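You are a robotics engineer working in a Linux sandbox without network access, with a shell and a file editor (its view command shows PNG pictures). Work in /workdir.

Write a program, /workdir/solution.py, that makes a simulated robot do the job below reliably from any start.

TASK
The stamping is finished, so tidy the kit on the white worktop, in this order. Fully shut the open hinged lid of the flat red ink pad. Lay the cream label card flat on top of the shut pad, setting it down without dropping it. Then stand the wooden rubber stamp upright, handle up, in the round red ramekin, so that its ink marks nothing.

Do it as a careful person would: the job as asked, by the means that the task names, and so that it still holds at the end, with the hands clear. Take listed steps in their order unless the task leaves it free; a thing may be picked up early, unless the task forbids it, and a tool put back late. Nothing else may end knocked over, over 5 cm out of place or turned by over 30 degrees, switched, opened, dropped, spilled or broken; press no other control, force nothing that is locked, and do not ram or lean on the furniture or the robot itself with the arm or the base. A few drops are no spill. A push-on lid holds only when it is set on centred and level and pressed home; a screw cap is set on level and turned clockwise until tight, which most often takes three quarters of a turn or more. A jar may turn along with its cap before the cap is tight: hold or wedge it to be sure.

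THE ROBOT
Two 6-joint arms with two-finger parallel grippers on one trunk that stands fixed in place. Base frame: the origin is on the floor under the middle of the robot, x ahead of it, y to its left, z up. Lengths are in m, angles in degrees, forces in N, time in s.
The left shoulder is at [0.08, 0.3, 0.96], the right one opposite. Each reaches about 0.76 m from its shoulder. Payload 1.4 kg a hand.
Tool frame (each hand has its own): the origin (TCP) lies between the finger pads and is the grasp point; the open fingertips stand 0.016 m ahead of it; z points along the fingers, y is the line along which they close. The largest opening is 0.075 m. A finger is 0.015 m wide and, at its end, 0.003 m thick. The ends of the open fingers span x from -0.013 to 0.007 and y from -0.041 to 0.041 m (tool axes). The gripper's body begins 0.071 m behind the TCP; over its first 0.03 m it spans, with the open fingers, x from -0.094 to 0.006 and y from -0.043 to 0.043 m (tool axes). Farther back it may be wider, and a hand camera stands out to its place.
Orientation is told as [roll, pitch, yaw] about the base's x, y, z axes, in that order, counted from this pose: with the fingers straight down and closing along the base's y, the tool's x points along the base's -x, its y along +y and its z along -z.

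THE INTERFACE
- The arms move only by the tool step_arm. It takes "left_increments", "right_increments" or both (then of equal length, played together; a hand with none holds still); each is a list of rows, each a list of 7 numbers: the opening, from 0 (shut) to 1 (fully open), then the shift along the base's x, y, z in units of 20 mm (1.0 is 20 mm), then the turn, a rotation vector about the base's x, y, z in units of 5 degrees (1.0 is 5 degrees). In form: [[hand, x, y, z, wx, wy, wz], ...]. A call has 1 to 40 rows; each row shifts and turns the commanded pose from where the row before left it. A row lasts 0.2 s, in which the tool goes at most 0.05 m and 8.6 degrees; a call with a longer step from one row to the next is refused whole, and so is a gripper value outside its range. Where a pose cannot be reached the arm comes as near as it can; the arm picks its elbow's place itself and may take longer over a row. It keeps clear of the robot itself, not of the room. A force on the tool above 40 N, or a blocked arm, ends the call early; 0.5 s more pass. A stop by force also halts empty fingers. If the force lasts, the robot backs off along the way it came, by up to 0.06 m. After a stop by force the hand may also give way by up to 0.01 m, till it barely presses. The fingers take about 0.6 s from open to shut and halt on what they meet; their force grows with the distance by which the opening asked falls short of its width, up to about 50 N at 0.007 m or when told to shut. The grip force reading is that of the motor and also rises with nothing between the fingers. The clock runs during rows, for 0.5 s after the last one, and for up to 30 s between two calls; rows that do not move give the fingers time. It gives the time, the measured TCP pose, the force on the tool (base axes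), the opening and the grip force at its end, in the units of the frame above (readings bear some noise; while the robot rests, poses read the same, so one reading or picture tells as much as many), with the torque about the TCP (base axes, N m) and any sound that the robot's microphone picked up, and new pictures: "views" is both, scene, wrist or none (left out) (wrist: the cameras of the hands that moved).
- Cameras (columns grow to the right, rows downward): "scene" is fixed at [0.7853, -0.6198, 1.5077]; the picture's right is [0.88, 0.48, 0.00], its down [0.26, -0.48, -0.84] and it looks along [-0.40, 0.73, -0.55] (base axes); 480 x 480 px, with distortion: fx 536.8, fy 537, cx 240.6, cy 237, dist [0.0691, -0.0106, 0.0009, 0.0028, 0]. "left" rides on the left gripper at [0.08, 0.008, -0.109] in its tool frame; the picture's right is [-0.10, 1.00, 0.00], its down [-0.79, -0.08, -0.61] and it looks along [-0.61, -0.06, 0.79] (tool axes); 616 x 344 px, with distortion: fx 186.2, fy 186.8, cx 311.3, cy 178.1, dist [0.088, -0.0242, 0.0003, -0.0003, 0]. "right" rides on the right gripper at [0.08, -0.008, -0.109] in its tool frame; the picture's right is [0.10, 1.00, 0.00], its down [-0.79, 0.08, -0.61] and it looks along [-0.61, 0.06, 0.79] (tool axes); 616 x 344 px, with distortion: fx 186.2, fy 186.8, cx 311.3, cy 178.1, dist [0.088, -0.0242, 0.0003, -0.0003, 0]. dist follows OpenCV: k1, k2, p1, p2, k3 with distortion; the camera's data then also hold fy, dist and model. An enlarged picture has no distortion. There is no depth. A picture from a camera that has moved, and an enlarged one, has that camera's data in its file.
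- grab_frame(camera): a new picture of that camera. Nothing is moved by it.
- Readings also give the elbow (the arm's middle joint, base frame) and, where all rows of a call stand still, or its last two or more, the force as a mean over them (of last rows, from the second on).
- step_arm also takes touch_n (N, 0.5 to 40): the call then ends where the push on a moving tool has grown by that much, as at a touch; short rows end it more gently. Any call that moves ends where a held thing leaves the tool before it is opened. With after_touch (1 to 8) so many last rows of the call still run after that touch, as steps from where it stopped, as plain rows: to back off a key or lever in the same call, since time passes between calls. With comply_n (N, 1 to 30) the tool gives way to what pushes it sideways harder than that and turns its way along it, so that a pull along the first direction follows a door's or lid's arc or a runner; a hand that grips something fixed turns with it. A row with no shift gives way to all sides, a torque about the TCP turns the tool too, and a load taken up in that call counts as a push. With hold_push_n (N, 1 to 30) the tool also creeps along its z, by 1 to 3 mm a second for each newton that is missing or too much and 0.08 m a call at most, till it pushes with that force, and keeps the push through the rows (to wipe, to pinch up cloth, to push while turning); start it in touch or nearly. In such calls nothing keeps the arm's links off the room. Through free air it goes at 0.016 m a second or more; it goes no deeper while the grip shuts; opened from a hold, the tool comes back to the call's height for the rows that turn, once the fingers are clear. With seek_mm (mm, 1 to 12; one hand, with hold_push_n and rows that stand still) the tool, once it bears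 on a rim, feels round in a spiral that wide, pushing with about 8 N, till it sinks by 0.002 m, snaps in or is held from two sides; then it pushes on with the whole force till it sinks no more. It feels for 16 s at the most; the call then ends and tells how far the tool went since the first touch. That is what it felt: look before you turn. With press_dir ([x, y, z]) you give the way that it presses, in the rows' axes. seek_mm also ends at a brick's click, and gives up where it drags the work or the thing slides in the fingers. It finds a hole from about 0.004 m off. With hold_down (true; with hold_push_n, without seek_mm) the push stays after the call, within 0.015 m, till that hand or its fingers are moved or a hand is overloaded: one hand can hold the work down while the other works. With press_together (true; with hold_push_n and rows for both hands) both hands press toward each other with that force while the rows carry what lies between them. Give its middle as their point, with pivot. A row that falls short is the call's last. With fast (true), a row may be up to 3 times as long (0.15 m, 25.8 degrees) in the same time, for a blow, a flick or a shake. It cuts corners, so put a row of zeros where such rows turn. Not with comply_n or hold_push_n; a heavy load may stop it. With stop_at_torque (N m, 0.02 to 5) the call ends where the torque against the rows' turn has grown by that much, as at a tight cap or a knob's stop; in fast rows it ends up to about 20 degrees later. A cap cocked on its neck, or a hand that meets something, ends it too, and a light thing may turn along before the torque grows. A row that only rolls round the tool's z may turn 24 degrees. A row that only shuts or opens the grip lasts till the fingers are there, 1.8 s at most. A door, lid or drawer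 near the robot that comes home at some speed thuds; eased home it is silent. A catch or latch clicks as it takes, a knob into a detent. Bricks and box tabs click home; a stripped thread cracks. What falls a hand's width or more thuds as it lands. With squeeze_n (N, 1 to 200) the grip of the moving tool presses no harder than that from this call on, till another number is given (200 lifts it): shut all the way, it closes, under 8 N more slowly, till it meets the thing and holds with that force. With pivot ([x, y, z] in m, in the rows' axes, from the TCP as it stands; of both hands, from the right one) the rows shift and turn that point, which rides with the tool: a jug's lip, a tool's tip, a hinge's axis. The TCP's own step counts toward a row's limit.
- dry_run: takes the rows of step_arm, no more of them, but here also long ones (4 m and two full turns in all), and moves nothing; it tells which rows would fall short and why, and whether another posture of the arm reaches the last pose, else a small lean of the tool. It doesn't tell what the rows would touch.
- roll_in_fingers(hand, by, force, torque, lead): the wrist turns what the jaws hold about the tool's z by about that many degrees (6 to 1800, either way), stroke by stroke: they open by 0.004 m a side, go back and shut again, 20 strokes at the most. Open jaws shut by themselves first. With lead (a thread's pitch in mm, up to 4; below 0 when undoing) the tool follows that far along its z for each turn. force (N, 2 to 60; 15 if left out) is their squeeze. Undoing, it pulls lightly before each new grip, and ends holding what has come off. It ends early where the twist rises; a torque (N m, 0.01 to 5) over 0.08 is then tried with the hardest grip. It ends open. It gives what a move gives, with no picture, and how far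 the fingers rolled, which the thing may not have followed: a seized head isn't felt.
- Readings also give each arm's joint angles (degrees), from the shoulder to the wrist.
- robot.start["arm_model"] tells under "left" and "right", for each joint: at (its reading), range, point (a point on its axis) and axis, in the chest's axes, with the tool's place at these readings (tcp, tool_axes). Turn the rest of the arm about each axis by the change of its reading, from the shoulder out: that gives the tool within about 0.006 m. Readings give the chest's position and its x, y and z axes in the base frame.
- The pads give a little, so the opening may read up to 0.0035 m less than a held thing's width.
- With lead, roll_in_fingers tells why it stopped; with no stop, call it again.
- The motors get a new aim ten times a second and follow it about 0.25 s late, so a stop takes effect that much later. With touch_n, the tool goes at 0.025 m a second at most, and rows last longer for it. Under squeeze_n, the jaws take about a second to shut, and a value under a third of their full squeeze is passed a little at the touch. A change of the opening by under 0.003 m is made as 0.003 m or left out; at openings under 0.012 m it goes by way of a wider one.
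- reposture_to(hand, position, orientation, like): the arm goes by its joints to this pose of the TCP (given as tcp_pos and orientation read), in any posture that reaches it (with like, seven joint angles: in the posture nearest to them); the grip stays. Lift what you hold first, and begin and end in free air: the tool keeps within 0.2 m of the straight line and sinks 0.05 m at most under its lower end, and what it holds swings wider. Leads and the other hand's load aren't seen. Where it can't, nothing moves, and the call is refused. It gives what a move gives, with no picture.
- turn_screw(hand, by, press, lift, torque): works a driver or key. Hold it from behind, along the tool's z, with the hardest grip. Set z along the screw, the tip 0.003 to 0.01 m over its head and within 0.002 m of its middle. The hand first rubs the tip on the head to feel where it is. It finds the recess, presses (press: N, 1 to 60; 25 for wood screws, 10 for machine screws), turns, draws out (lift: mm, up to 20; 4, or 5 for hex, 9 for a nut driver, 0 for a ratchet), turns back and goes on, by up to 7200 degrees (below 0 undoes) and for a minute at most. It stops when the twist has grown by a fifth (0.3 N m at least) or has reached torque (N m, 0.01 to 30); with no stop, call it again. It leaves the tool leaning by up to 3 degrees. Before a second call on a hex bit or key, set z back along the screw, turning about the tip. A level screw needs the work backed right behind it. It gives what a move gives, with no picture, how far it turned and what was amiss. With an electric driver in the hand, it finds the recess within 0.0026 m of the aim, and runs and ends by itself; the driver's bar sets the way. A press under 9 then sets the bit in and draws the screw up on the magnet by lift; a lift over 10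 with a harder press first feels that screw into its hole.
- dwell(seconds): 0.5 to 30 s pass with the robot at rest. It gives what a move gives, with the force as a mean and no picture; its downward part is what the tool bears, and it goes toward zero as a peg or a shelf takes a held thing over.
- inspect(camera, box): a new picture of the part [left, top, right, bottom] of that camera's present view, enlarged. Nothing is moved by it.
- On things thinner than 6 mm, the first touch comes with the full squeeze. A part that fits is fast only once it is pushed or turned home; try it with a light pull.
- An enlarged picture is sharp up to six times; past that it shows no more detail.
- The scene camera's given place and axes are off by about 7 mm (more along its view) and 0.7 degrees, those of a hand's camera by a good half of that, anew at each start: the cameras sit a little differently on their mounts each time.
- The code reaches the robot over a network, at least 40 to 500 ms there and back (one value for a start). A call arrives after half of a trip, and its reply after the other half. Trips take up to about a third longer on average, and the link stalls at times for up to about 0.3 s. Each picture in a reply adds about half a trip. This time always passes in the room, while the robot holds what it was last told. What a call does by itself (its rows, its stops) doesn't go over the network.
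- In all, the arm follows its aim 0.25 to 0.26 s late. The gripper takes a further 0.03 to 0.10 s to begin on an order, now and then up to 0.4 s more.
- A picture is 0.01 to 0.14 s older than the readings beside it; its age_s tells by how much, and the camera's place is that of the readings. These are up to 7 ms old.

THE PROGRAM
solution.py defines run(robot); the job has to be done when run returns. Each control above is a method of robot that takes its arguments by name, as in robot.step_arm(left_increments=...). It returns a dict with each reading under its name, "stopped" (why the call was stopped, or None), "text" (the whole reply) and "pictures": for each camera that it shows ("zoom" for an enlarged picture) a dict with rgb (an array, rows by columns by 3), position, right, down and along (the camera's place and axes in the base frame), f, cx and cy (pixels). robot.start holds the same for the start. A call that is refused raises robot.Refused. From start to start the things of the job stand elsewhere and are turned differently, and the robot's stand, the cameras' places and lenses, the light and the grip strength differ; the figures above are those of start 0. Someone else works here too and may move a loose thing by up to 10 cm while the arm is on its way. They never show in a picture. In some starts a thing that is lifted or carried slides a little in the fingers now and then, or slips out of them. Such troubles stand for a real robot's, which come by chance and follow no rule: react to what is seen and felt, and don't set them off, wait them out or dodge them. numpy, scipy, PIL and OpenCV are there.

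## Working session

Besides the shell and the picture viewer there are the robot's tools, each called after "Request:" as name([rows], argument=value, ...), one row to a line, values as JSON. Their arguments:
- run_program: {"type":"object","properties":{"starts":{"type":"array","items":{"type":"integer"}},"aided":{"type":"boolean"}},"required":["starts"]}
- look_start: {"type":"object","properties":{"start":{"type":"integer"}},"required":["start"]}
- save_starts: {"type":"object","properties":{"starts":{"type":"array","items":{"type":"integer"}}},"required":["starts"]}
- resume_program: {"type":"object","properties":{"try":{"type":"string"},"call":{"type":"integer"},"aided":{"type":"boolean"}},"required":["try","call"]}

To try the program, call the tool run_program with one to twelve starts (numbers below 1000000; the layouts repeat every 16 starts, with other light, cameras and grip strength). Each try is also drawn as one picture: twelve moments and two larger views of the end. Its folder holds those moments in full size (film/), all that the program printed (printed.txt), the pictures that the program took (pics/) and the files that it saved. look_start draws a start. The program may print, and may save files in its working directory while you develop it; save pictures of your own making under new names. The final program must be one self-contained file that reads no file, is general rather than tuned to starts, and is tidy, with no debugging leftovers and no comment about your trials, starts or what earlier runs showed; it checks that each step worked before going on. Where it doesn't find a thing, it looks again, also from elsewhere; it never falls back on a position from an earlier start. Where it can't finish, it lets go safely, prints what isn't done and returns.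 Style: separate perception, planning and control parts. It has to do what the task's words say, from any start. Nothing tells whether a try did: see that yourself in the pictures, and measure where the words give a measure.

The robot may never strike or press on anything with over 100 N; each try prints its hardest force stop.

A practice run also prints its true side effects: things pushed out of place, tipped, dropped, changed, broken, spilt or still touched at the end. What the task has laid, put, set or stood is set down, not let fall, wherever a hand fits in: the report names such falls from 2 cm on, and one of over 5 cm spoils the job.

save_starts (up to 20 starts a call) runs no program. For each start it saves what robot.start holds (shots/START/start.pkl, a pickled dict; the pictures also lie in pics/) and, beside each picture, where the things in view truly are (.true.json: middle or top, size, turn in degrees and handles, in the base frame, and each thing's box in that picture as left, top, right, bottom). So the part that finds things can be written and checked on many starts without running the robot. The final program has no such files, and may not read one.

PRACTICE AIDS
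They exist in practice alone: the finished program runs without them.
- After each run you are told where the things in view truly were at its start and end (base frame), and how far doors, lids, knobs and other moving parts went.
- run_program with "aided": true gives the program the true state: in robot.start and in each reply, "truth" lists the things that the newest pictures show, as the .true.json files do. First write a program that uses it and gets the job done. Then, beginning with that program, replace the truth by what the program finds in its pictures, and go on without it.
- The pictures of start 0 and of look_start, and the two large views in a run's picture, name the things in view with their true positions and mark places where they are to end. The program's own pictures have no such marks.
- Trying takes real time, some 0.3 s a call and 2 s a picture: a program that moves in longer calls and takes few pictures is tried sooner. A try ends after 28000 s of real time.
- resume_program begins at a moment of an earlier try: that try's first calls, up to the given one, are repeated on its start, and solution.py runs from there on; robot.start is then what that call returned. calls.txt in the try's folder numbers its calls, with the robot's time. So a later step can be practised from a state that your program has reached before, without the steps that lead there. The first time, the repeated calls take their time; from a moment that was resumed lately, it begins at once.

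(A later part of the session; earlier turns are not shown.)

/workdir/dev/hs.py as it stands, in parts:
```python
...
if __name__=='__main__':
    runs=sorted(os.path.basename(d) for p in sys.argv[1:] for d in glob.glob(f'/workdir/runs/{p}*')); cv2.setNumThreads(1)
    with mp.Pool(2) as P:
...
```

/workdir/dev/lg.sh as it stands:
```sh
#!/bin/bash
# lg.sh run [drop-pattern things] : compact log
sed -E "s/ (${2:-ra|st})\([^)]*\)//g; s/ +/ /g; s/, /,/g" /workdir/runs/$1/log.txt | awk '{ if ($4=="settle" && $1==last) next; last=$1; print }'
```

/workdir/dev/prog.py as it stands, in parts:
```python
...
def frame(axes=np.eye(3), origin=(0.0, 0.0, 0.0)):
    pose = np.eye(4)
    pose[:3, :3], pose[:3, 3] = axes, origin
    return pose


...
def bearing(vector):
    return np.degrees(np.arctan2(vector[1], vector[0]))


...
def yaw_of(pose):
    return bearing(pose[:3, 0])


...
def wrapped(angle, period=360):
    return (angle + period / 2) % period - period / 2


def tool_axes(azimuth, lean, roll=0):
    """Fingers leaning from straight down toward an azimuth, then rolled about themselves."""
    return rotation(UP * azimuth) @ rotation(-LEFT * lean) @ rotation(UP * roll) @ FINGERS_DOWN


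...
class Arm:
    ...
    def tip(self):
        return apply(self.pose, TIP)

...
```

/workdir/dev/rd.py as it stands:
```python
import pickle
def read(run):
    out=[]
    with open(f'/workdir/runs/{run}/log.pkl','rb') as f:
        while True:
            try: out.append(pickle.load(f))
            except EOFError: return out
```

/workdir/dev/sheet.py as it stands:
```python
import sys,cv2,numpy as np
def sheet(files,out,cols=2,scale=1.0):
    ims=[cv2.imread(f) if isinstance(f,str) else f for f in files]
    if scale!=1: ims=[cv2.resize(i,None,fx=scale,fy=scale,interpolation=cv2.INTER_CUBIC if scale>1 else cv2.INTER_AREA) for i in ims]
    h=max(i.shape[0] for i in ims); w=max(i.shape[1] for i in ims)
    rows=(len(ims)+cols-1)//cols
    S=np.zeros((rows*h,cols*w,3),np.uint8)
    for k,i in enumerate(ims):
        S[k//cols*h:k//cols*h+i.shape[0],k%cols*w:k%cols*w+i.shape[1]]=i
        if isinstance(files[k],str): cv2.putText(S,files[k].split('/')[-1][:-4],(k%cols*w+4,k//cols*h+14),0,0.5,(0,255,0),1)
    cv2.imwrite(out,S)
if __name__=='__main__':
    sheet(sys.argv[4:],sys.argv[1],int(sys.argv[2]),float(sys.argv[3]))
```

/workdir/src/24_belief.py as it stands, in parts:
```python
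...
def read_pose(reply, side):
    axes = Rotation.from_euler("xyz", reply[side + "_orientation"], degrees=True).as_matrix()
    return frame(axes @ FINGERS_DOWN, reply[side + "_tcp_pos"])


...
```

```bash
cd /workdir/dev; ./lg.sh 014_start100 'pa|ca' | sed -n '/put_stamp/,/review/p' | sed -E 's/ lid[-0-9.]+//; s/ e[0-9]+$//; s/want //; s/moved/m/' | cut -c1-125 | head -70
```

```text
== put_stamp 111
 112 186s l glide tip[506,402,110] err[-1.8,-2.0,-2.6] w29.8 T ra(603,348,0,y179,t0) st(497,400,65,y-17,t1)
 113 189s l glide tip[611,353,113] err[-1.7,2.2,-0.4] w29.8 T ra(603,348,0,y179,t0) st(602,352,68,y-23,t0)
 v114 le saw -rs-- r m E ra(602,349,0,y1,t0) st(600,352,69,y-24,t1)
 115 191s l glide tip[611,351,101] err[-2.6,0.7,-6.5] w29.8 T ra(603,348,0,y179,t0) st(602,349,56,y-24,t1)
 118 194s l settle tip[615,350,110] err[1.0,-0.6,2.1] w29.8 T ra(603,348,0,y179,t0) st(605,348,65,y-24,t0)
 v119 le saw -rs-- sr m E ra(602,349,0,y1,t0) st(602,349,66,y-23,t1)
 v120 sc saw -r--- sr m E ra(601,349,0,y1,t0) st(602,349,66,y-22,t1)
 v121 ri saw -rs-- sr m E ra(601,349,0,y1,t0) st(603,348,65,y-23,t1)
 122 198s l glide tip[612,350,94] err[-1.7,-0.4,-4.0] w29.8 T ra(603,348,0,y179,t0) st(602,348,50,y-24,t1)
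 124 201s l settle tip[613,350,99] err[0.1,0.3,0.4] w29.8 T ra(603,348,0,y179,t0) st(604,348,55,y-24,t0)
 v125 le saw -rs-- sr m E ra(601,349,0,y1,t0) st(601,350,55,y-22,t2)
 126 204s l glide tip[613,350,80] err[0.5,0.1,-0.9] w29.8 T ra(603,348,0,y179,t0) st(604,348,35,y-24,t1)
 v127 le saw -r--- sr m E ra(601,349,0,y1,t0) st(601,349,36,y-22,t2)
 v128 sc saw -r--- sr m E ra(601,349,0,y1,t0) st(601,349,36,y-22,t2)
 v129 ri saw -rs-- sr m E ra(600,349,0,y1,t0) st(601,349,36,y-23,t2)
 130 208s l glide tip[612,350,62] err[-0.2,0.4,1.3] w29.8 T ra(603,348,0,y179,t0) st(603,348,17,y-23,t1)
 v131 le saw -r--- sr m E ra(601,349,0,y1,t0) st(600,350,17,y-22,t2)
 v132 sc saw -r--- sr m E ra(600,349,0,y2,t0) st(600,350,17,y-22,t2)
 v133 ri saw -r--- sr m E ra(600,349,0,y2,t0) st(600,350,17,y-22,t2)
 134 212s l brush tip[612,350,54] err[0.2,0.7,3.7] w29.8 T ra(603,348,0,y179,t0) st(604,347,10,y-24,t0)
 135 215s l grip tip[612,350,53] err[-0.0,0.5,2.0] w54.7 T ra(603,348,0,y179,t0) st(603,347,8,y-24,t0)
 136 217s l glide tip[571,347,112] err[1.1,0.7,1.7] w54.7 T ra(603,348,0,y179,t0) st(603,347,8,y-24,t0)
 v137 le saw -rs-- sr m E ra(600,349,0,y2,t0) st(579,347,21,y-16,t2)
 v138 sc saw -r--- sr m E ra(600,349,0,y1,t0) st(579,347,21,y-16,t2)
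 v139 ri saw -r--- sr m E ra(600,349,0,y1,t0) st(579,347,21,y-16,t2)
== grasp_stamp 139
 v140 sc saw pr-c- m c E ra(600,349,0,y1,t0) st(579,347,21,y-16,t2)
 v141 ri saw pr-c- m c E ra(600,349,0,y1,t0) st(579,347,21,y-16,t2)
 142 224s l travel tip[547,343,117] err[1.0,-1.4,3.8] w74.6 T ra(603,348,0,y179,t0) st(603,347,8,y-24,t0)
 v143 le saw -rs-- s m E ra(600,349,0,y1,t0) st(579,347,21,y-16,t1)
 144 226s l glide tip[584,348,74] err[0.7,0.3,-1.3] w74.6 T ra(603,348,0,y179,t0) st(603,347,8,y-24,t0)
 v145 le saw pr-c- s m E ra(600,349,0,y1,t0) st(579,347,21,y-15,t1)
 v146 sc saw -r--- s m E ra(600,349,0,y1,t0) st(579,347,21,y-15,t1)
 v147 ri saw -r-c- s m E ra(600,349,0,y1,t0) st(579,347,21,y-15,t1)
 148 231s l glide tip[547,344,117] err[1.7,-0.5,3.6] w74.6 T ra(603,348,0,y179,t0) st(603,347,8,y-24,t0)
== grasp_stamp 148
 v149 sc saw pr-c- m E ra(600,349,0,y1,t0) st(579,347,21,y-15,t1)
 v150 ri saw pr-c- m E ra(600,349,0,y1,t0) st(579,347,21,y-15,t1)
 151 234s l travel tip[547,344,116] err[1.5,-0.3,3.5] w74.6 T ra(603,348,0,y179,t0) st(603,347,8,y-24,t0)
 v152 le saw -rs-- s m E ra(600,349,0,y1,t0) st(578,347,21,y-15,t1)
 153 238s l glide tip[582,348,74] err[-0.1,-0.1,-1.3] w74.6 T ra(603,348,0,y179,t0) st(603,347,8,y-24,t0)
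 v154 le saw pr-c- s m E ra(600,349,0,y1,t0) st(578,347,21,y-15,t1)
 v155 sc saw -r--- s m E ra(600,349,0,y1,t0) st(578,347,21,y-15,t1)
 v156 ri saw -r-c- s m E ra(600,349,0,y1,t0) st(578,347,21,y-15,t1)
 157 242s l glide tip[590,349,67] err[-0.5,0.3,0.0] w74.6 T ra(603,348,0,y179,t0) st(603,347,8,y-24,t0)
 158 243s l grip tip[591,348,68] err[0.9,0.0,1.1] w39.6 T ra(603,348,0,y179,t0) st(603,347,8,y-24,t0)
 159 246s l grip tip[591,349,68] err[1.0,0.3,0.9] w26.9 T ra(603,348,0,y179,t0) st(603,347,8,y-23,t0)
== put_stamp 159
 160 248s l glide tip[589,348,111] err[-1.9,-0.4,-4.5] w26.9 T ra(603,348,0,y179,t0) st(601,347,51,y-24,t1)
 161 250s l glide tip[611,350,115] err[-0.9,-0.3,-0.2] w26.9 T ra(603,348,0,y179,t0) st(624,348,55,y-23,t1)
 v162 le saw -r--- r m E ra(599,349,0,y1,t0) st(598,348,68,y-15,t0)
 163 252s l glide tip[611,350,106] err[-0.9,-0.4,-4.9] w26.9 T ra(603,348,0,y179,t0) st(624,349,45,y-23,t1)
 164 253s l settle tip[611,350,111] err[-1.4,-0.2,-0.3] w26.9 T ra(603,348,0,y179,t0) st(623,349,49,y-23,t1)
 v165 le saw pr--- sr m E ra(599,349,0,y1,t0) st(597,349,63,y-15,t1)
 v166 sc saw -r--- sr m E ra(599,349,0,y1,t0) st(597,349,63,y-15,t1)
 v167 ri saw -rsc- sr m s E ra(599,349,0,y1,t0) st(616,345,52,y-25,t3)
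== put_stamp 167
 168 257s l glide tip[611,350,127] err[0.3,0.6,-0.4] w26.9 T ra(603,348,0,y179,t0) st(624,350,67,y-23,t1)
 169 258s l glide tip[595,357,120] err[-0.8,1.4,-5.5] w26.9 T ra(603,348,0,y179,t0) st(606,356,59,y-21,t3)
 v170 le saw -rs-- r m E ra(599,349,0,y1,t0) st(601,357,60,y-20,t1)
 171 260s l glide tip[593,352,126] err[0.6,2.4,1.9] w26.9 T ra(603,348,0,y179,t0) st(604,354,66,y-21,t2)
 172 262s l settle tip[592,349,124] err[-0.8,-0.8,-0.2] w26.9 T ra(603,348,0,y179,t0) st(602,350,63,y-21,t2)
 v173 le saw -rs-- sr m E ra(599,349,0,y1,t0) st(598,351,64,y-19,t0)
 v174 sc saw -rs-- sr m E ra(599,349,0,y1,t0) st(598,350,64,y-21,t1)
 v175 ri saw -rsc- sr m E ra(599,349,0,y1,t0) st(598,350,64,y-21,t1)
 176 265s l glide tip[593,349,115] err[0.3,-0.6,1.2] w26.6 T ra(603,348,0,y179,t0) st(604,349,55,y-21,t2)
 v177 le saw -rs-- sr m E ra(599,349,0,y1,t0) st(600,349,55,y-20,t1)
 178 268s l glide tip[592,348,95] err[-0.3,-0.6,-1.1] w26.6 T ra(603,348,0,y179,t0) st(603,348,34,y-20,t2)
 v179 le saw -r--- sr m E ra(599,349,0,y1,t0) st(599,348,35,y-20,t1)
```

```bash
cd /workdir/dev; python sheet.py ../pics/a.png 2 1 ../runs/014_start100/v{127,137,139,145}.jpg ../runs/014_start107/v036.jpg ../runs/014_start100/v138.jpg
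```

```text
(no output)
```

View /workdir/pics/a.png

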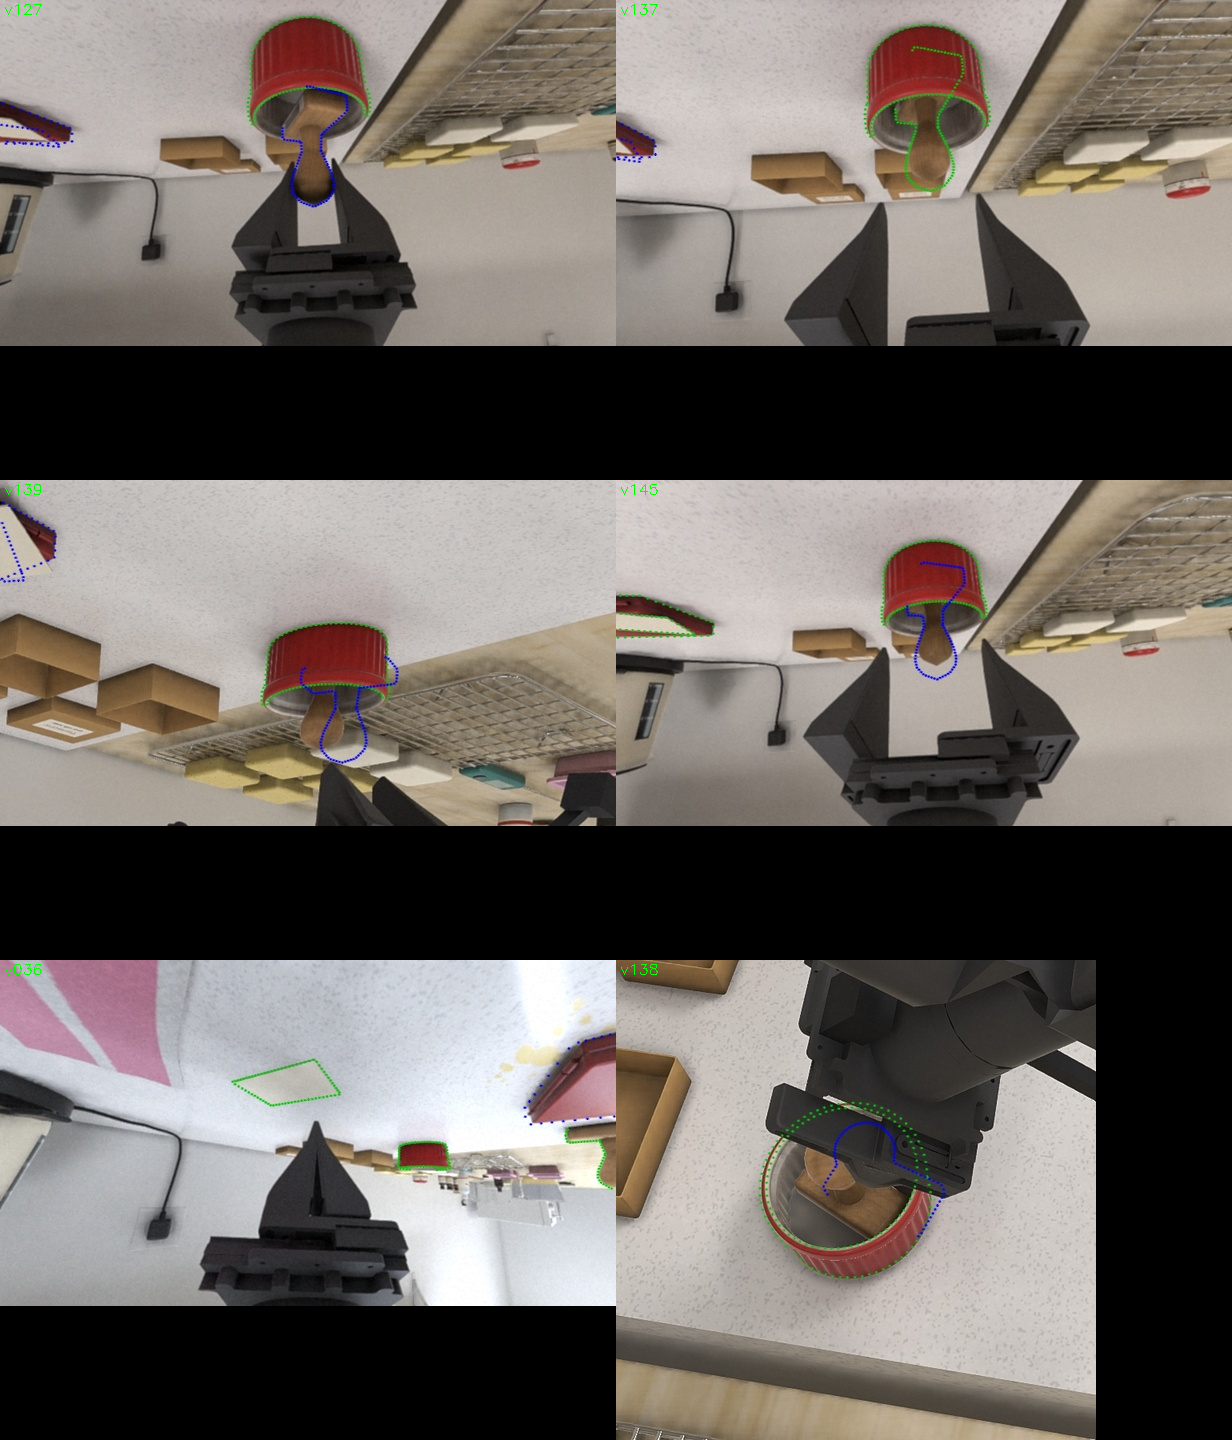

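```bash
cd /workdir/dev; export OMP_NUM_THREADS=1 OPENBLAS_NUM_THREADS=1; cat > drags.py <<'E'
from rp import *
import glob,re,os
rows=[]
for d in sorted(sum([glob.glob(f'/workdir/runs/{p}*') for p in sys.argv[1:]],[])):
    run=os.path.basename(d); L=[e for e in read(run) if e[0] not in('before','start')]
    txt=open(d+'/log.txt').read()
    for blk in txt.split('== ')[1:]:
        if not blk.startswith('drag'): continue
        P=[(int(m[1]),m[2],m[3],np.array(eval(m[4])),np.array([float(m[5]),float(m[6])])) for m in re.finditer(r'(\d+) +\d+s ([lr]) (press|slide) tip(\[.*?\]).* ca\((-?\d+),(-?\d+)',blk)]
        if len(P)<2: continue
        a,b=P[0],P[-1]; side='left' if a[1]=='l' else 'right'; R=read_pose(L[a[0]-1][2],side)[:3,:3]
        az=bearing(R[:,2]); lean=np.degrees(np.arccos(-R[2,2])); roll=yaw_of(frame(tool_axes(az,lean).T@R)); f=b[3][:2]-a[3][:2]; c=b[4]-a[4]; n=np.linalg.norm(f)
        rows.append((round(abs(roll)/30),lean,f"{run[2:].replace('_start','/'):7s} {a[1]} x{a[3][0]} az{az:.0f} lean{lean:.0f} roll{roll:.0f} dir{wrapped(bearing(f)-az-180):.0f} finger {n:.0f} slip {n-c@f/n:.0f} z{a[3][2]}>{b[3][2]}" if n>40 else None))
for r in sorted(rows,key=lambda r:r[:2]):
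    if r[2]: print(r[2])
E
python drags.py 011 012 013 014
```

```text
4/109   l x543 az-3 lean38 roll1 dir7 finger 187 slip 25 z5>6
4/103   l x449 az-33 lean38 roll-1 dir32 finger 43 slip 9 z5>7
4/110   l x515 az-34 lean38 roll1 dir34 finger 112 slip 12 z6>7
3/1     l x515 az-28 lean39 roll3 dir28 finger 110 slip 31 z5>6
3/2     l x470 az-42 lean40 roll-5 dir48 finger 122 slip 23 z5>6
3/10    l x450 az-31 lean40 roll1 dir30 finger 50 slip 7 z5>7
2/4     r x461 az39 lean40 roll1 dir-38 finger 62 slip 13 z4>5
4/100   l x465 az-45 lean41 roll-3 dir45 finger 62 slip 9 z5>8
4/101   l x566 az-31 lean41 roll2 dir40 finger 170 slip 24 z4>7
3/8     l x471 az-30 lean41 roll-6 dir30 finger 124 slip 26 z4>5
3/9     r x551 az37 lean41 roll4 dir-38 finger 151 slip 27 z4>4
4/9     r x552 az34 lean41 roll4 dir-8 finger 169 slip 30 z5>5
3/3     r x552 az33 lean42 roll1 dir-34 finger 156 slip 83 z2>4
4/3     r x554 az34 lean42 roll1 dir-34 finger 156 slip 27 z4>6
2/9     r x553 az38 lean42 roll4 dir-38 finger 151 slip 22 z5>4
3/15    l x469 az-43 lean42 roll-1 dir43 finger 75 slip 15 z4>6
4/102   r x557 az31 lean42 roll-4 dir-32 finger 160 slip 24 z3>6
3/12    l x465 az-43 lean43 roll3 dir42 finger 65 slip 7 z5>5
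4/107   r x655 az26 lean50 roll-61 dir-26 finger 256 slip 245 z2>5
```

```bash
cd /workdir/dev; ./lg.sh 014_start103 'ra|st' | sed -n '/pinch_card/,/grasp_stamp/p' | sed -E 's/ lid[-0-9.]+//; s/ e[0-9]+$//; s/want //; s/moved/m/' | cut -c1-125 ; ./lg.sh 014_start103 'pa|ca' | sed -n '/put_stamp/,/review/p' | sed -E 's/ lid[-0-9.]+//; s/ e[0-9]+$//; s/want //; s/moved/m/' | cut -c1-125 | head -32
```

```text
== pinch_card 69
 v070 sc saw pr--- m E pa(549,28,-0,y-89,t0) ca(392,79,-0,y-1,t0)
 v071 ri saw pr-c- m E pa(549,28,-0,y-89,t0) ca(393,79,-0,y-1,t0)
 72 98s l travel tip[349,52,98] err[-0.3,-1.5,0.9] w70.9 T pa(544,27,0,y-89,t0) ca(389,79,1,y-1,t0)
 v073 le saw pr-c- c m E pa(549,28,-0,y-89,t0) ca(392,79,-0,y-1,t0)
 74 100s l glide tip[352,56,22] err[-1.7,-1.0,-5.2] w70.9 T pa(544,27,0,y-89,t0) ca(389,79,1,y-1,t0)
 75 102s l glide tip[369,67,26] err[0.9,1.0,-1.3] w70.9 T pa(544,27,0,y-89,t0) ca(389,79,1,y-1,t0)
 76 103s l glide tip[375,70,28] err[-0.0,1.0,0.2] w70.9 T pa(544,27,0,y-89,t0) ca(392,81,1,y-1,t0)
 77 105s l grip tip[376,70,29] err[0.9,1.1,1.4] w0.6 T pa(544,27,0,y-89,t0) ca(400,85,18,y-2,t20)
== put_card 77
 78 108s l glide tip[401,84,59] err[-0.5,-0.7,0.1] w0.6 T pa(544,27,0,y-89,t0) ca(424,99,48,y-2,t20)
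 79 111s l glide tip[538,41,76] err[-0.2,2.2,-1.1] w0.6 T pa(544,27,0,y-89,t0) ca(553,20,56,y-81,t37)
 v080 le saw p--c- p m E pa(549,28,-0,y-89,t0) ca(556,25,58,y-83,t36)
 v081 sc saw p--c- c m E pa(549,28,-0,y-89,t0) ca(557,21,55,y-81,t36)
 v082 ri saw p--c- c m E pa(549,28,-0,y-89,t0) ca(557,21,55,y-81,t36)
 83 113s l glide tip[537,41,70] err[0.2,0.0,-2.2] w0.6 T pa(544,27,0,y-89,t0) ca(551,20,50,y-81,t36)
 84 114s l settle tip[536,42,73] err[-0.3,0.5,0.2] w0.6 T pa(544,27,0,y-89,t0) ca(552,23,52,y-80,t35)
 v085 le saw p--c- p m E pa(549,28,-0,y-89,t0) ca(556,23,53,y-80,t35)
 86 116s l glide tip[537,41,72] err[0.6,-0.0,5.8] w0.6 T pa(544,27,0,y-89,t0) ca(553,22,54,y-80,t34)
 87 119s l grip tip[535,43,49] err[-0.4,0.7,-0.5] w60.2 T pa(544,27,0,y-89,t0) ca(570,20,18,y-65,t0)
 88 124s l brush tip[496,81,87] err[-0.5,-1.2,1.4] w60.2 T pa(544,27,0,y-89,t0) ca(570,20,18,y-65,t0)
 v089 le saw p---- cp m E pa(549,28,-0,y-89,t0) ca(549,28,18,y-75,t0)
 v090 sc saw p--c- cp m E pa(549,28,-0,y-89,t0) ca(575,20,18,y-65,t0)
 v091 ri saw pr-c- cp m E pa(549,28,-0,y-89,t0) ca(574,20,18,y-65,t0)
== nudge_card 91
 v092 sc saw pr--- m E pa(549,28,-0,y-89,t0) ca(574,20,18,y-65,t0)
 v093 ri saw pr-c- m E pa(549,28,-0,y-89,t0) ca(574,20,18,y-65,t0)
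 94 134s l travel tip[638,24,65] err[-1.1,1.3,1.4] w0.0 T pa(544,27,0,y-89,t0) ca(570,20,18,y-65,t0)
 v095 le saw ---c- cp m E pa(549,28,-0,y-89,t0) ca(575,21,18,y-65,t0)
 v096 sc saw p--c- cp m E pa(549,28,-0,y-89,t0) ca(575,21,18,y-65,t0)
 97 136s l glide tip[639,22,18] err[-0.4,-1.6,4.2] w0.0 T pa(544,27,0,y-89,t0) ca(570,20,18,y-65,t0)
 101 140s l settle tip[640,23,14] err[0.6,-0.8,0.0] w0.0 T pa(544,27,0,y-89,t0) ca(570,20,18,y-65,t0)
 102 144s l brush tip[602,23,13] err[0.2,0.1,-1.1] w0.0 T pa(544,27,0,y-89,t0) ca(556,19,18,y-68,t0)
 103 146s l glide tip[640,24,59] err[0.5,0.5,-4.7] w0.0 T pa(544,27,0,y-89,t0) ca(557,19,18,y-68,t0)
 v104 le saw ---c- cp m E pa(549,28,-0,y-89,t0) ca(561,20,18,y-68,t0)
 v105 sc saw p--c- cp m E pa(549,28,-0,y-89,t0) ca(561,20,18,y-68,t0)
 v106 ri saw prsc- cp m E pa(549,28,-0,y-89,t0) ca(561,20,18,y-68,t0)
== grasp_stamp 106
== put_stamp 117
 118 165s l glide tip[491,330,111] err[-1.7,-0.2,-2.7] w29.8 T ra(614,323,0,y31,t0) st(474,327,65,y157,t1)
 119 168s l glide tip[629,325,115] err[-0.8,0.7,1.7] w29.8 T ra(614,323,0,y31,t0) st(613,325,71,y156,t0)
 v120 le saw -rs-- r m E ra(619,324,0,y-2,t0) st(618,326,71,y156,t1)
 121 170s l glide tip[630,325,109] err[-1.2,1.3,-0.3] w29.8 T ra(614,323,0,y31,t0) st(613,324,63,y156,t1)
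 v122 le saw -rs-- sr m E ra(619,324,0,y-2,t0) st(617,325,64,y156,t1)
 v123 sc saw -rs-- sr m E ra(618,320,0,y1,t0) st(618,325,62,y155,t0)
 v124 ri saw -rsc- sr m s E ra(618,321,-0,y1,t0) st(614,318,61,y151,t15)
== put_stamp 124
 125 172s l glide tip[631,326,120] err[0.8,1.7,0.7] w29.8 T ra(614,323,0,y31,t0) st(614,325,76,y156,t1)
 126 174s l glide tip[627,314,110] err[0.3,-1.0,-6.7] w29.8 T ra(614,323,0,y31,t0) st(611,317,61,y145,t14)
 v127 le saw -r--- r m E ra(618,322,-0,y1,t0) st(616,319,61,y140,t1)
 128 176s l glide tip[628,315,108] err[1.2,-1.0,-4.4] w29.8 T ra(614,323,0,y31,t0) st(613,318,59,y145,t15)
 129 177s l settle tip[625,317,113] err[-2.0,1.3,0.9] w29.8 T ra(614,323,0,y31,t0) st(610,318,63,y145,t15)
 v130 le saw -r--- sr m E ra(618,322,-0,y1,t0) st(615,322,65,y140,t0)
 v131 sc saw -r--- sr m E ra(618,322,-0,y1,t0) st(615,321,65,y140,t0)
 v132 ri saw -rsc- sr m s E ra(618,322,-0,y1,t0) st(619,324,68,y143,t11)
== put_stamp 132
 133 179s l glide tip[625,315,120] err[0.6,-0.2,2.4] w29.8 T ra(614,323,0,y31,t0) st(611,318,70,y145,t15)
 134 181s l glide tip[630,321,112] err[0.3,0.7,-1.1] w29.8 T ra(614,323,0,y31,t0) st(614,322,65,y152,t4)
 v135 le saw -rs-- r m E ra(617,322,-0,y2,t0) st(618,324,67,y151,t5)
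 136 182s l glide tip[631,318,104] err[1.3,-0.1,-4.8] w29.8 T ra(614,323,0,y31,t0) st(614,322,57,y152,t4)
 137 183s l settle tip[630,317,108] err[0.9,-0.8,-1.1] w29.8 T ra(614,323,0,y31,t0) st(614,321,61,y152,t4)
 v138 le saw -rs-- sr m E ra(617,322,-0,y1,t0) st(618,322,63,y151,t5)
 v139 sc saw -rs-- sr m E ra(617,321,-0,y1,t0) st(618,322,62,y152,t5)
 v140 ri saw -rsc- sr m E ra(617,321,-0,y1,t0) st(618,322,62,y152,t5)
 141 186s l glide tip[629,317,100] err[-1.2,-0.5,1.2] w29.8 T ra(614,323,0,y31,t0) st(612,320,53,y152,t4)
 v142 le saw -rs-- sr m E ra(617,321,-0,y1,t0) st(616,321,55,y151,t5)
 143 188s l glide tip[630,317,83] err[-0.0,-0.3,2.6] w29.8 T ra(614,323,0,y31,t0) st(613,320,37,y152,t4)
 145 190s l settle tip[630,317,80] err[-0.0,-0.8,-0.6] w29.8 T ra(614,323,0,y31,t0) st(613,319,34,y152,t4)
 v146 le saw -rs-- sr m E ra(617,321,-0,y1,t0) st(617,320,35,y152,t5)
 147 192s l glide tip[629,317,58] err[-0.7,-0.8,-2.9] w29.8 T ra(614,323,0,y31,t0) st(612,319,11,y152,t4)
```

```bash
cd /workdir/dev; ./lg.sh 014_start102 'ra|st|ca' | sed -n '/press_lid/,/drag_card/p' | sed -E 's/ e[0-9]+$//; s/want //; s/moved/m/' | cut -c1-105 | grep -v ' sc \| ri saw'; grep -B3 -A3 'stopped' ../runs/014_start109/log.txt | sed -E 's/ (ra|st|ca)\([^)]*\)//g' | cut -c1-170
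```

```text
== press_lid 30
 33 68s l travel tip[604,108,69] err[1.2,0.9,-7.5] w0.0 T pa(613,107,0,y-109,t0) lid3.6
 v034 le saw pr-c- p m E pa(617,102,-0,y-110,t0) lid3.7
 35 71s l glide tip[602,108,27] err[-0.5,0.4,-4.1] w0.0 T pa(613,107,0,y-109,t0) lid3.6
 36 72s l settle tip[601,107,33] err[-0.8,-0.7,1.3] w0.0 T pa(613,107,0,y-109,t0) lid3.6
 v037 le saw pr-c- p m p E pa(610,103,-0,y-112,t0) lid5.5
 38 75s l glide tip[602,109,80] err[0.5,0.6,-3.5] w0.0 T pa(613,107,0,y-109,t0) lid3.6
 v039 le saw pr-c- p m E pa(618,101,-0,y-110,t0) lid3.1
== press_lid 39
 42 79s l travel tip[605,108,81] err[1.8,0.5,4.5] w0.0 T pa(613,107,0,y-109,t0) lid3.6
 v043 le saw p--c- p m E pa(617,102,-0,y-110,t0) lid3.5
 44 81s l glide tip[602,108,29] err[-0.7,0.9,-2.5] w0.0 T pa(613,107,0,y-109,t0) lid3.6
 45 82s l settle tip[603,107,30] err[0.0,-0.1,-1.7] w0.0 T pa(613,107,0,y-109,t0) lid3.6
 v046 le saw pr-c- p m p E pa(611,103,-1,y-112,t1) lid5.7
 47 85s l press tip[596,109,26] err[-1.2,0.7,-1.4] w0.0 T pa(613,107,0,y-109,t0) lid2.8
 !! 48 click None
 48 87s l press tip[593,110,22] err[-4.7,1.7,-4.7] w0.0 T pa(613,107,0,y-109,t0) lid-0.0
 49 89s l glide tip[593,111,76] err[-0.3,0.9,3.3] w0.0 T pa(613,107,0,y-109,t0) lid0.0
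 v050 le saw pr-c- p m E pa(618,101,-0,y-110,t1) lid-0.5
== drag_card 50
  v036 le saw pr-c- want p moved  E pa(427,205,-0,y-4,t0) lid3.6 e332
    37    61s l press tip[431, 184, 24] err[1.8, -1.2, -0.8] w0.0 T pa(425,205,0,y-4,t0) lid2.6
    38    63s l press tip[431, 184, 23] err[1.3, -1.5, -1.2] w0.0 T pa(425,205,0,y-4,t0) lid2.6
      !! 39 click stopped in row 4 (left hand): the force on the tool passed its limit at 40 N (the readings are from after the stop); the commanded pose is now the measu
    40    66s l glide tip[431, 183, 71] err[-3.6, 0.8, -3.8] w0.0 T pa(426,205,0,y-4,t0) lid-0.0
  v041 le saw pr-c- want p moved  E pa(430,206,-0,y-4,t0) lid-0.0 e332
== drag_card 41
```

```bash
cd /workdir/dev; python sheet.py ../pics/a.png 2 1 ../runs/014_start103/v{124,132}.jpg ../runs/014_start102/v{034,037}.jpg
```

```text
(no output)
```

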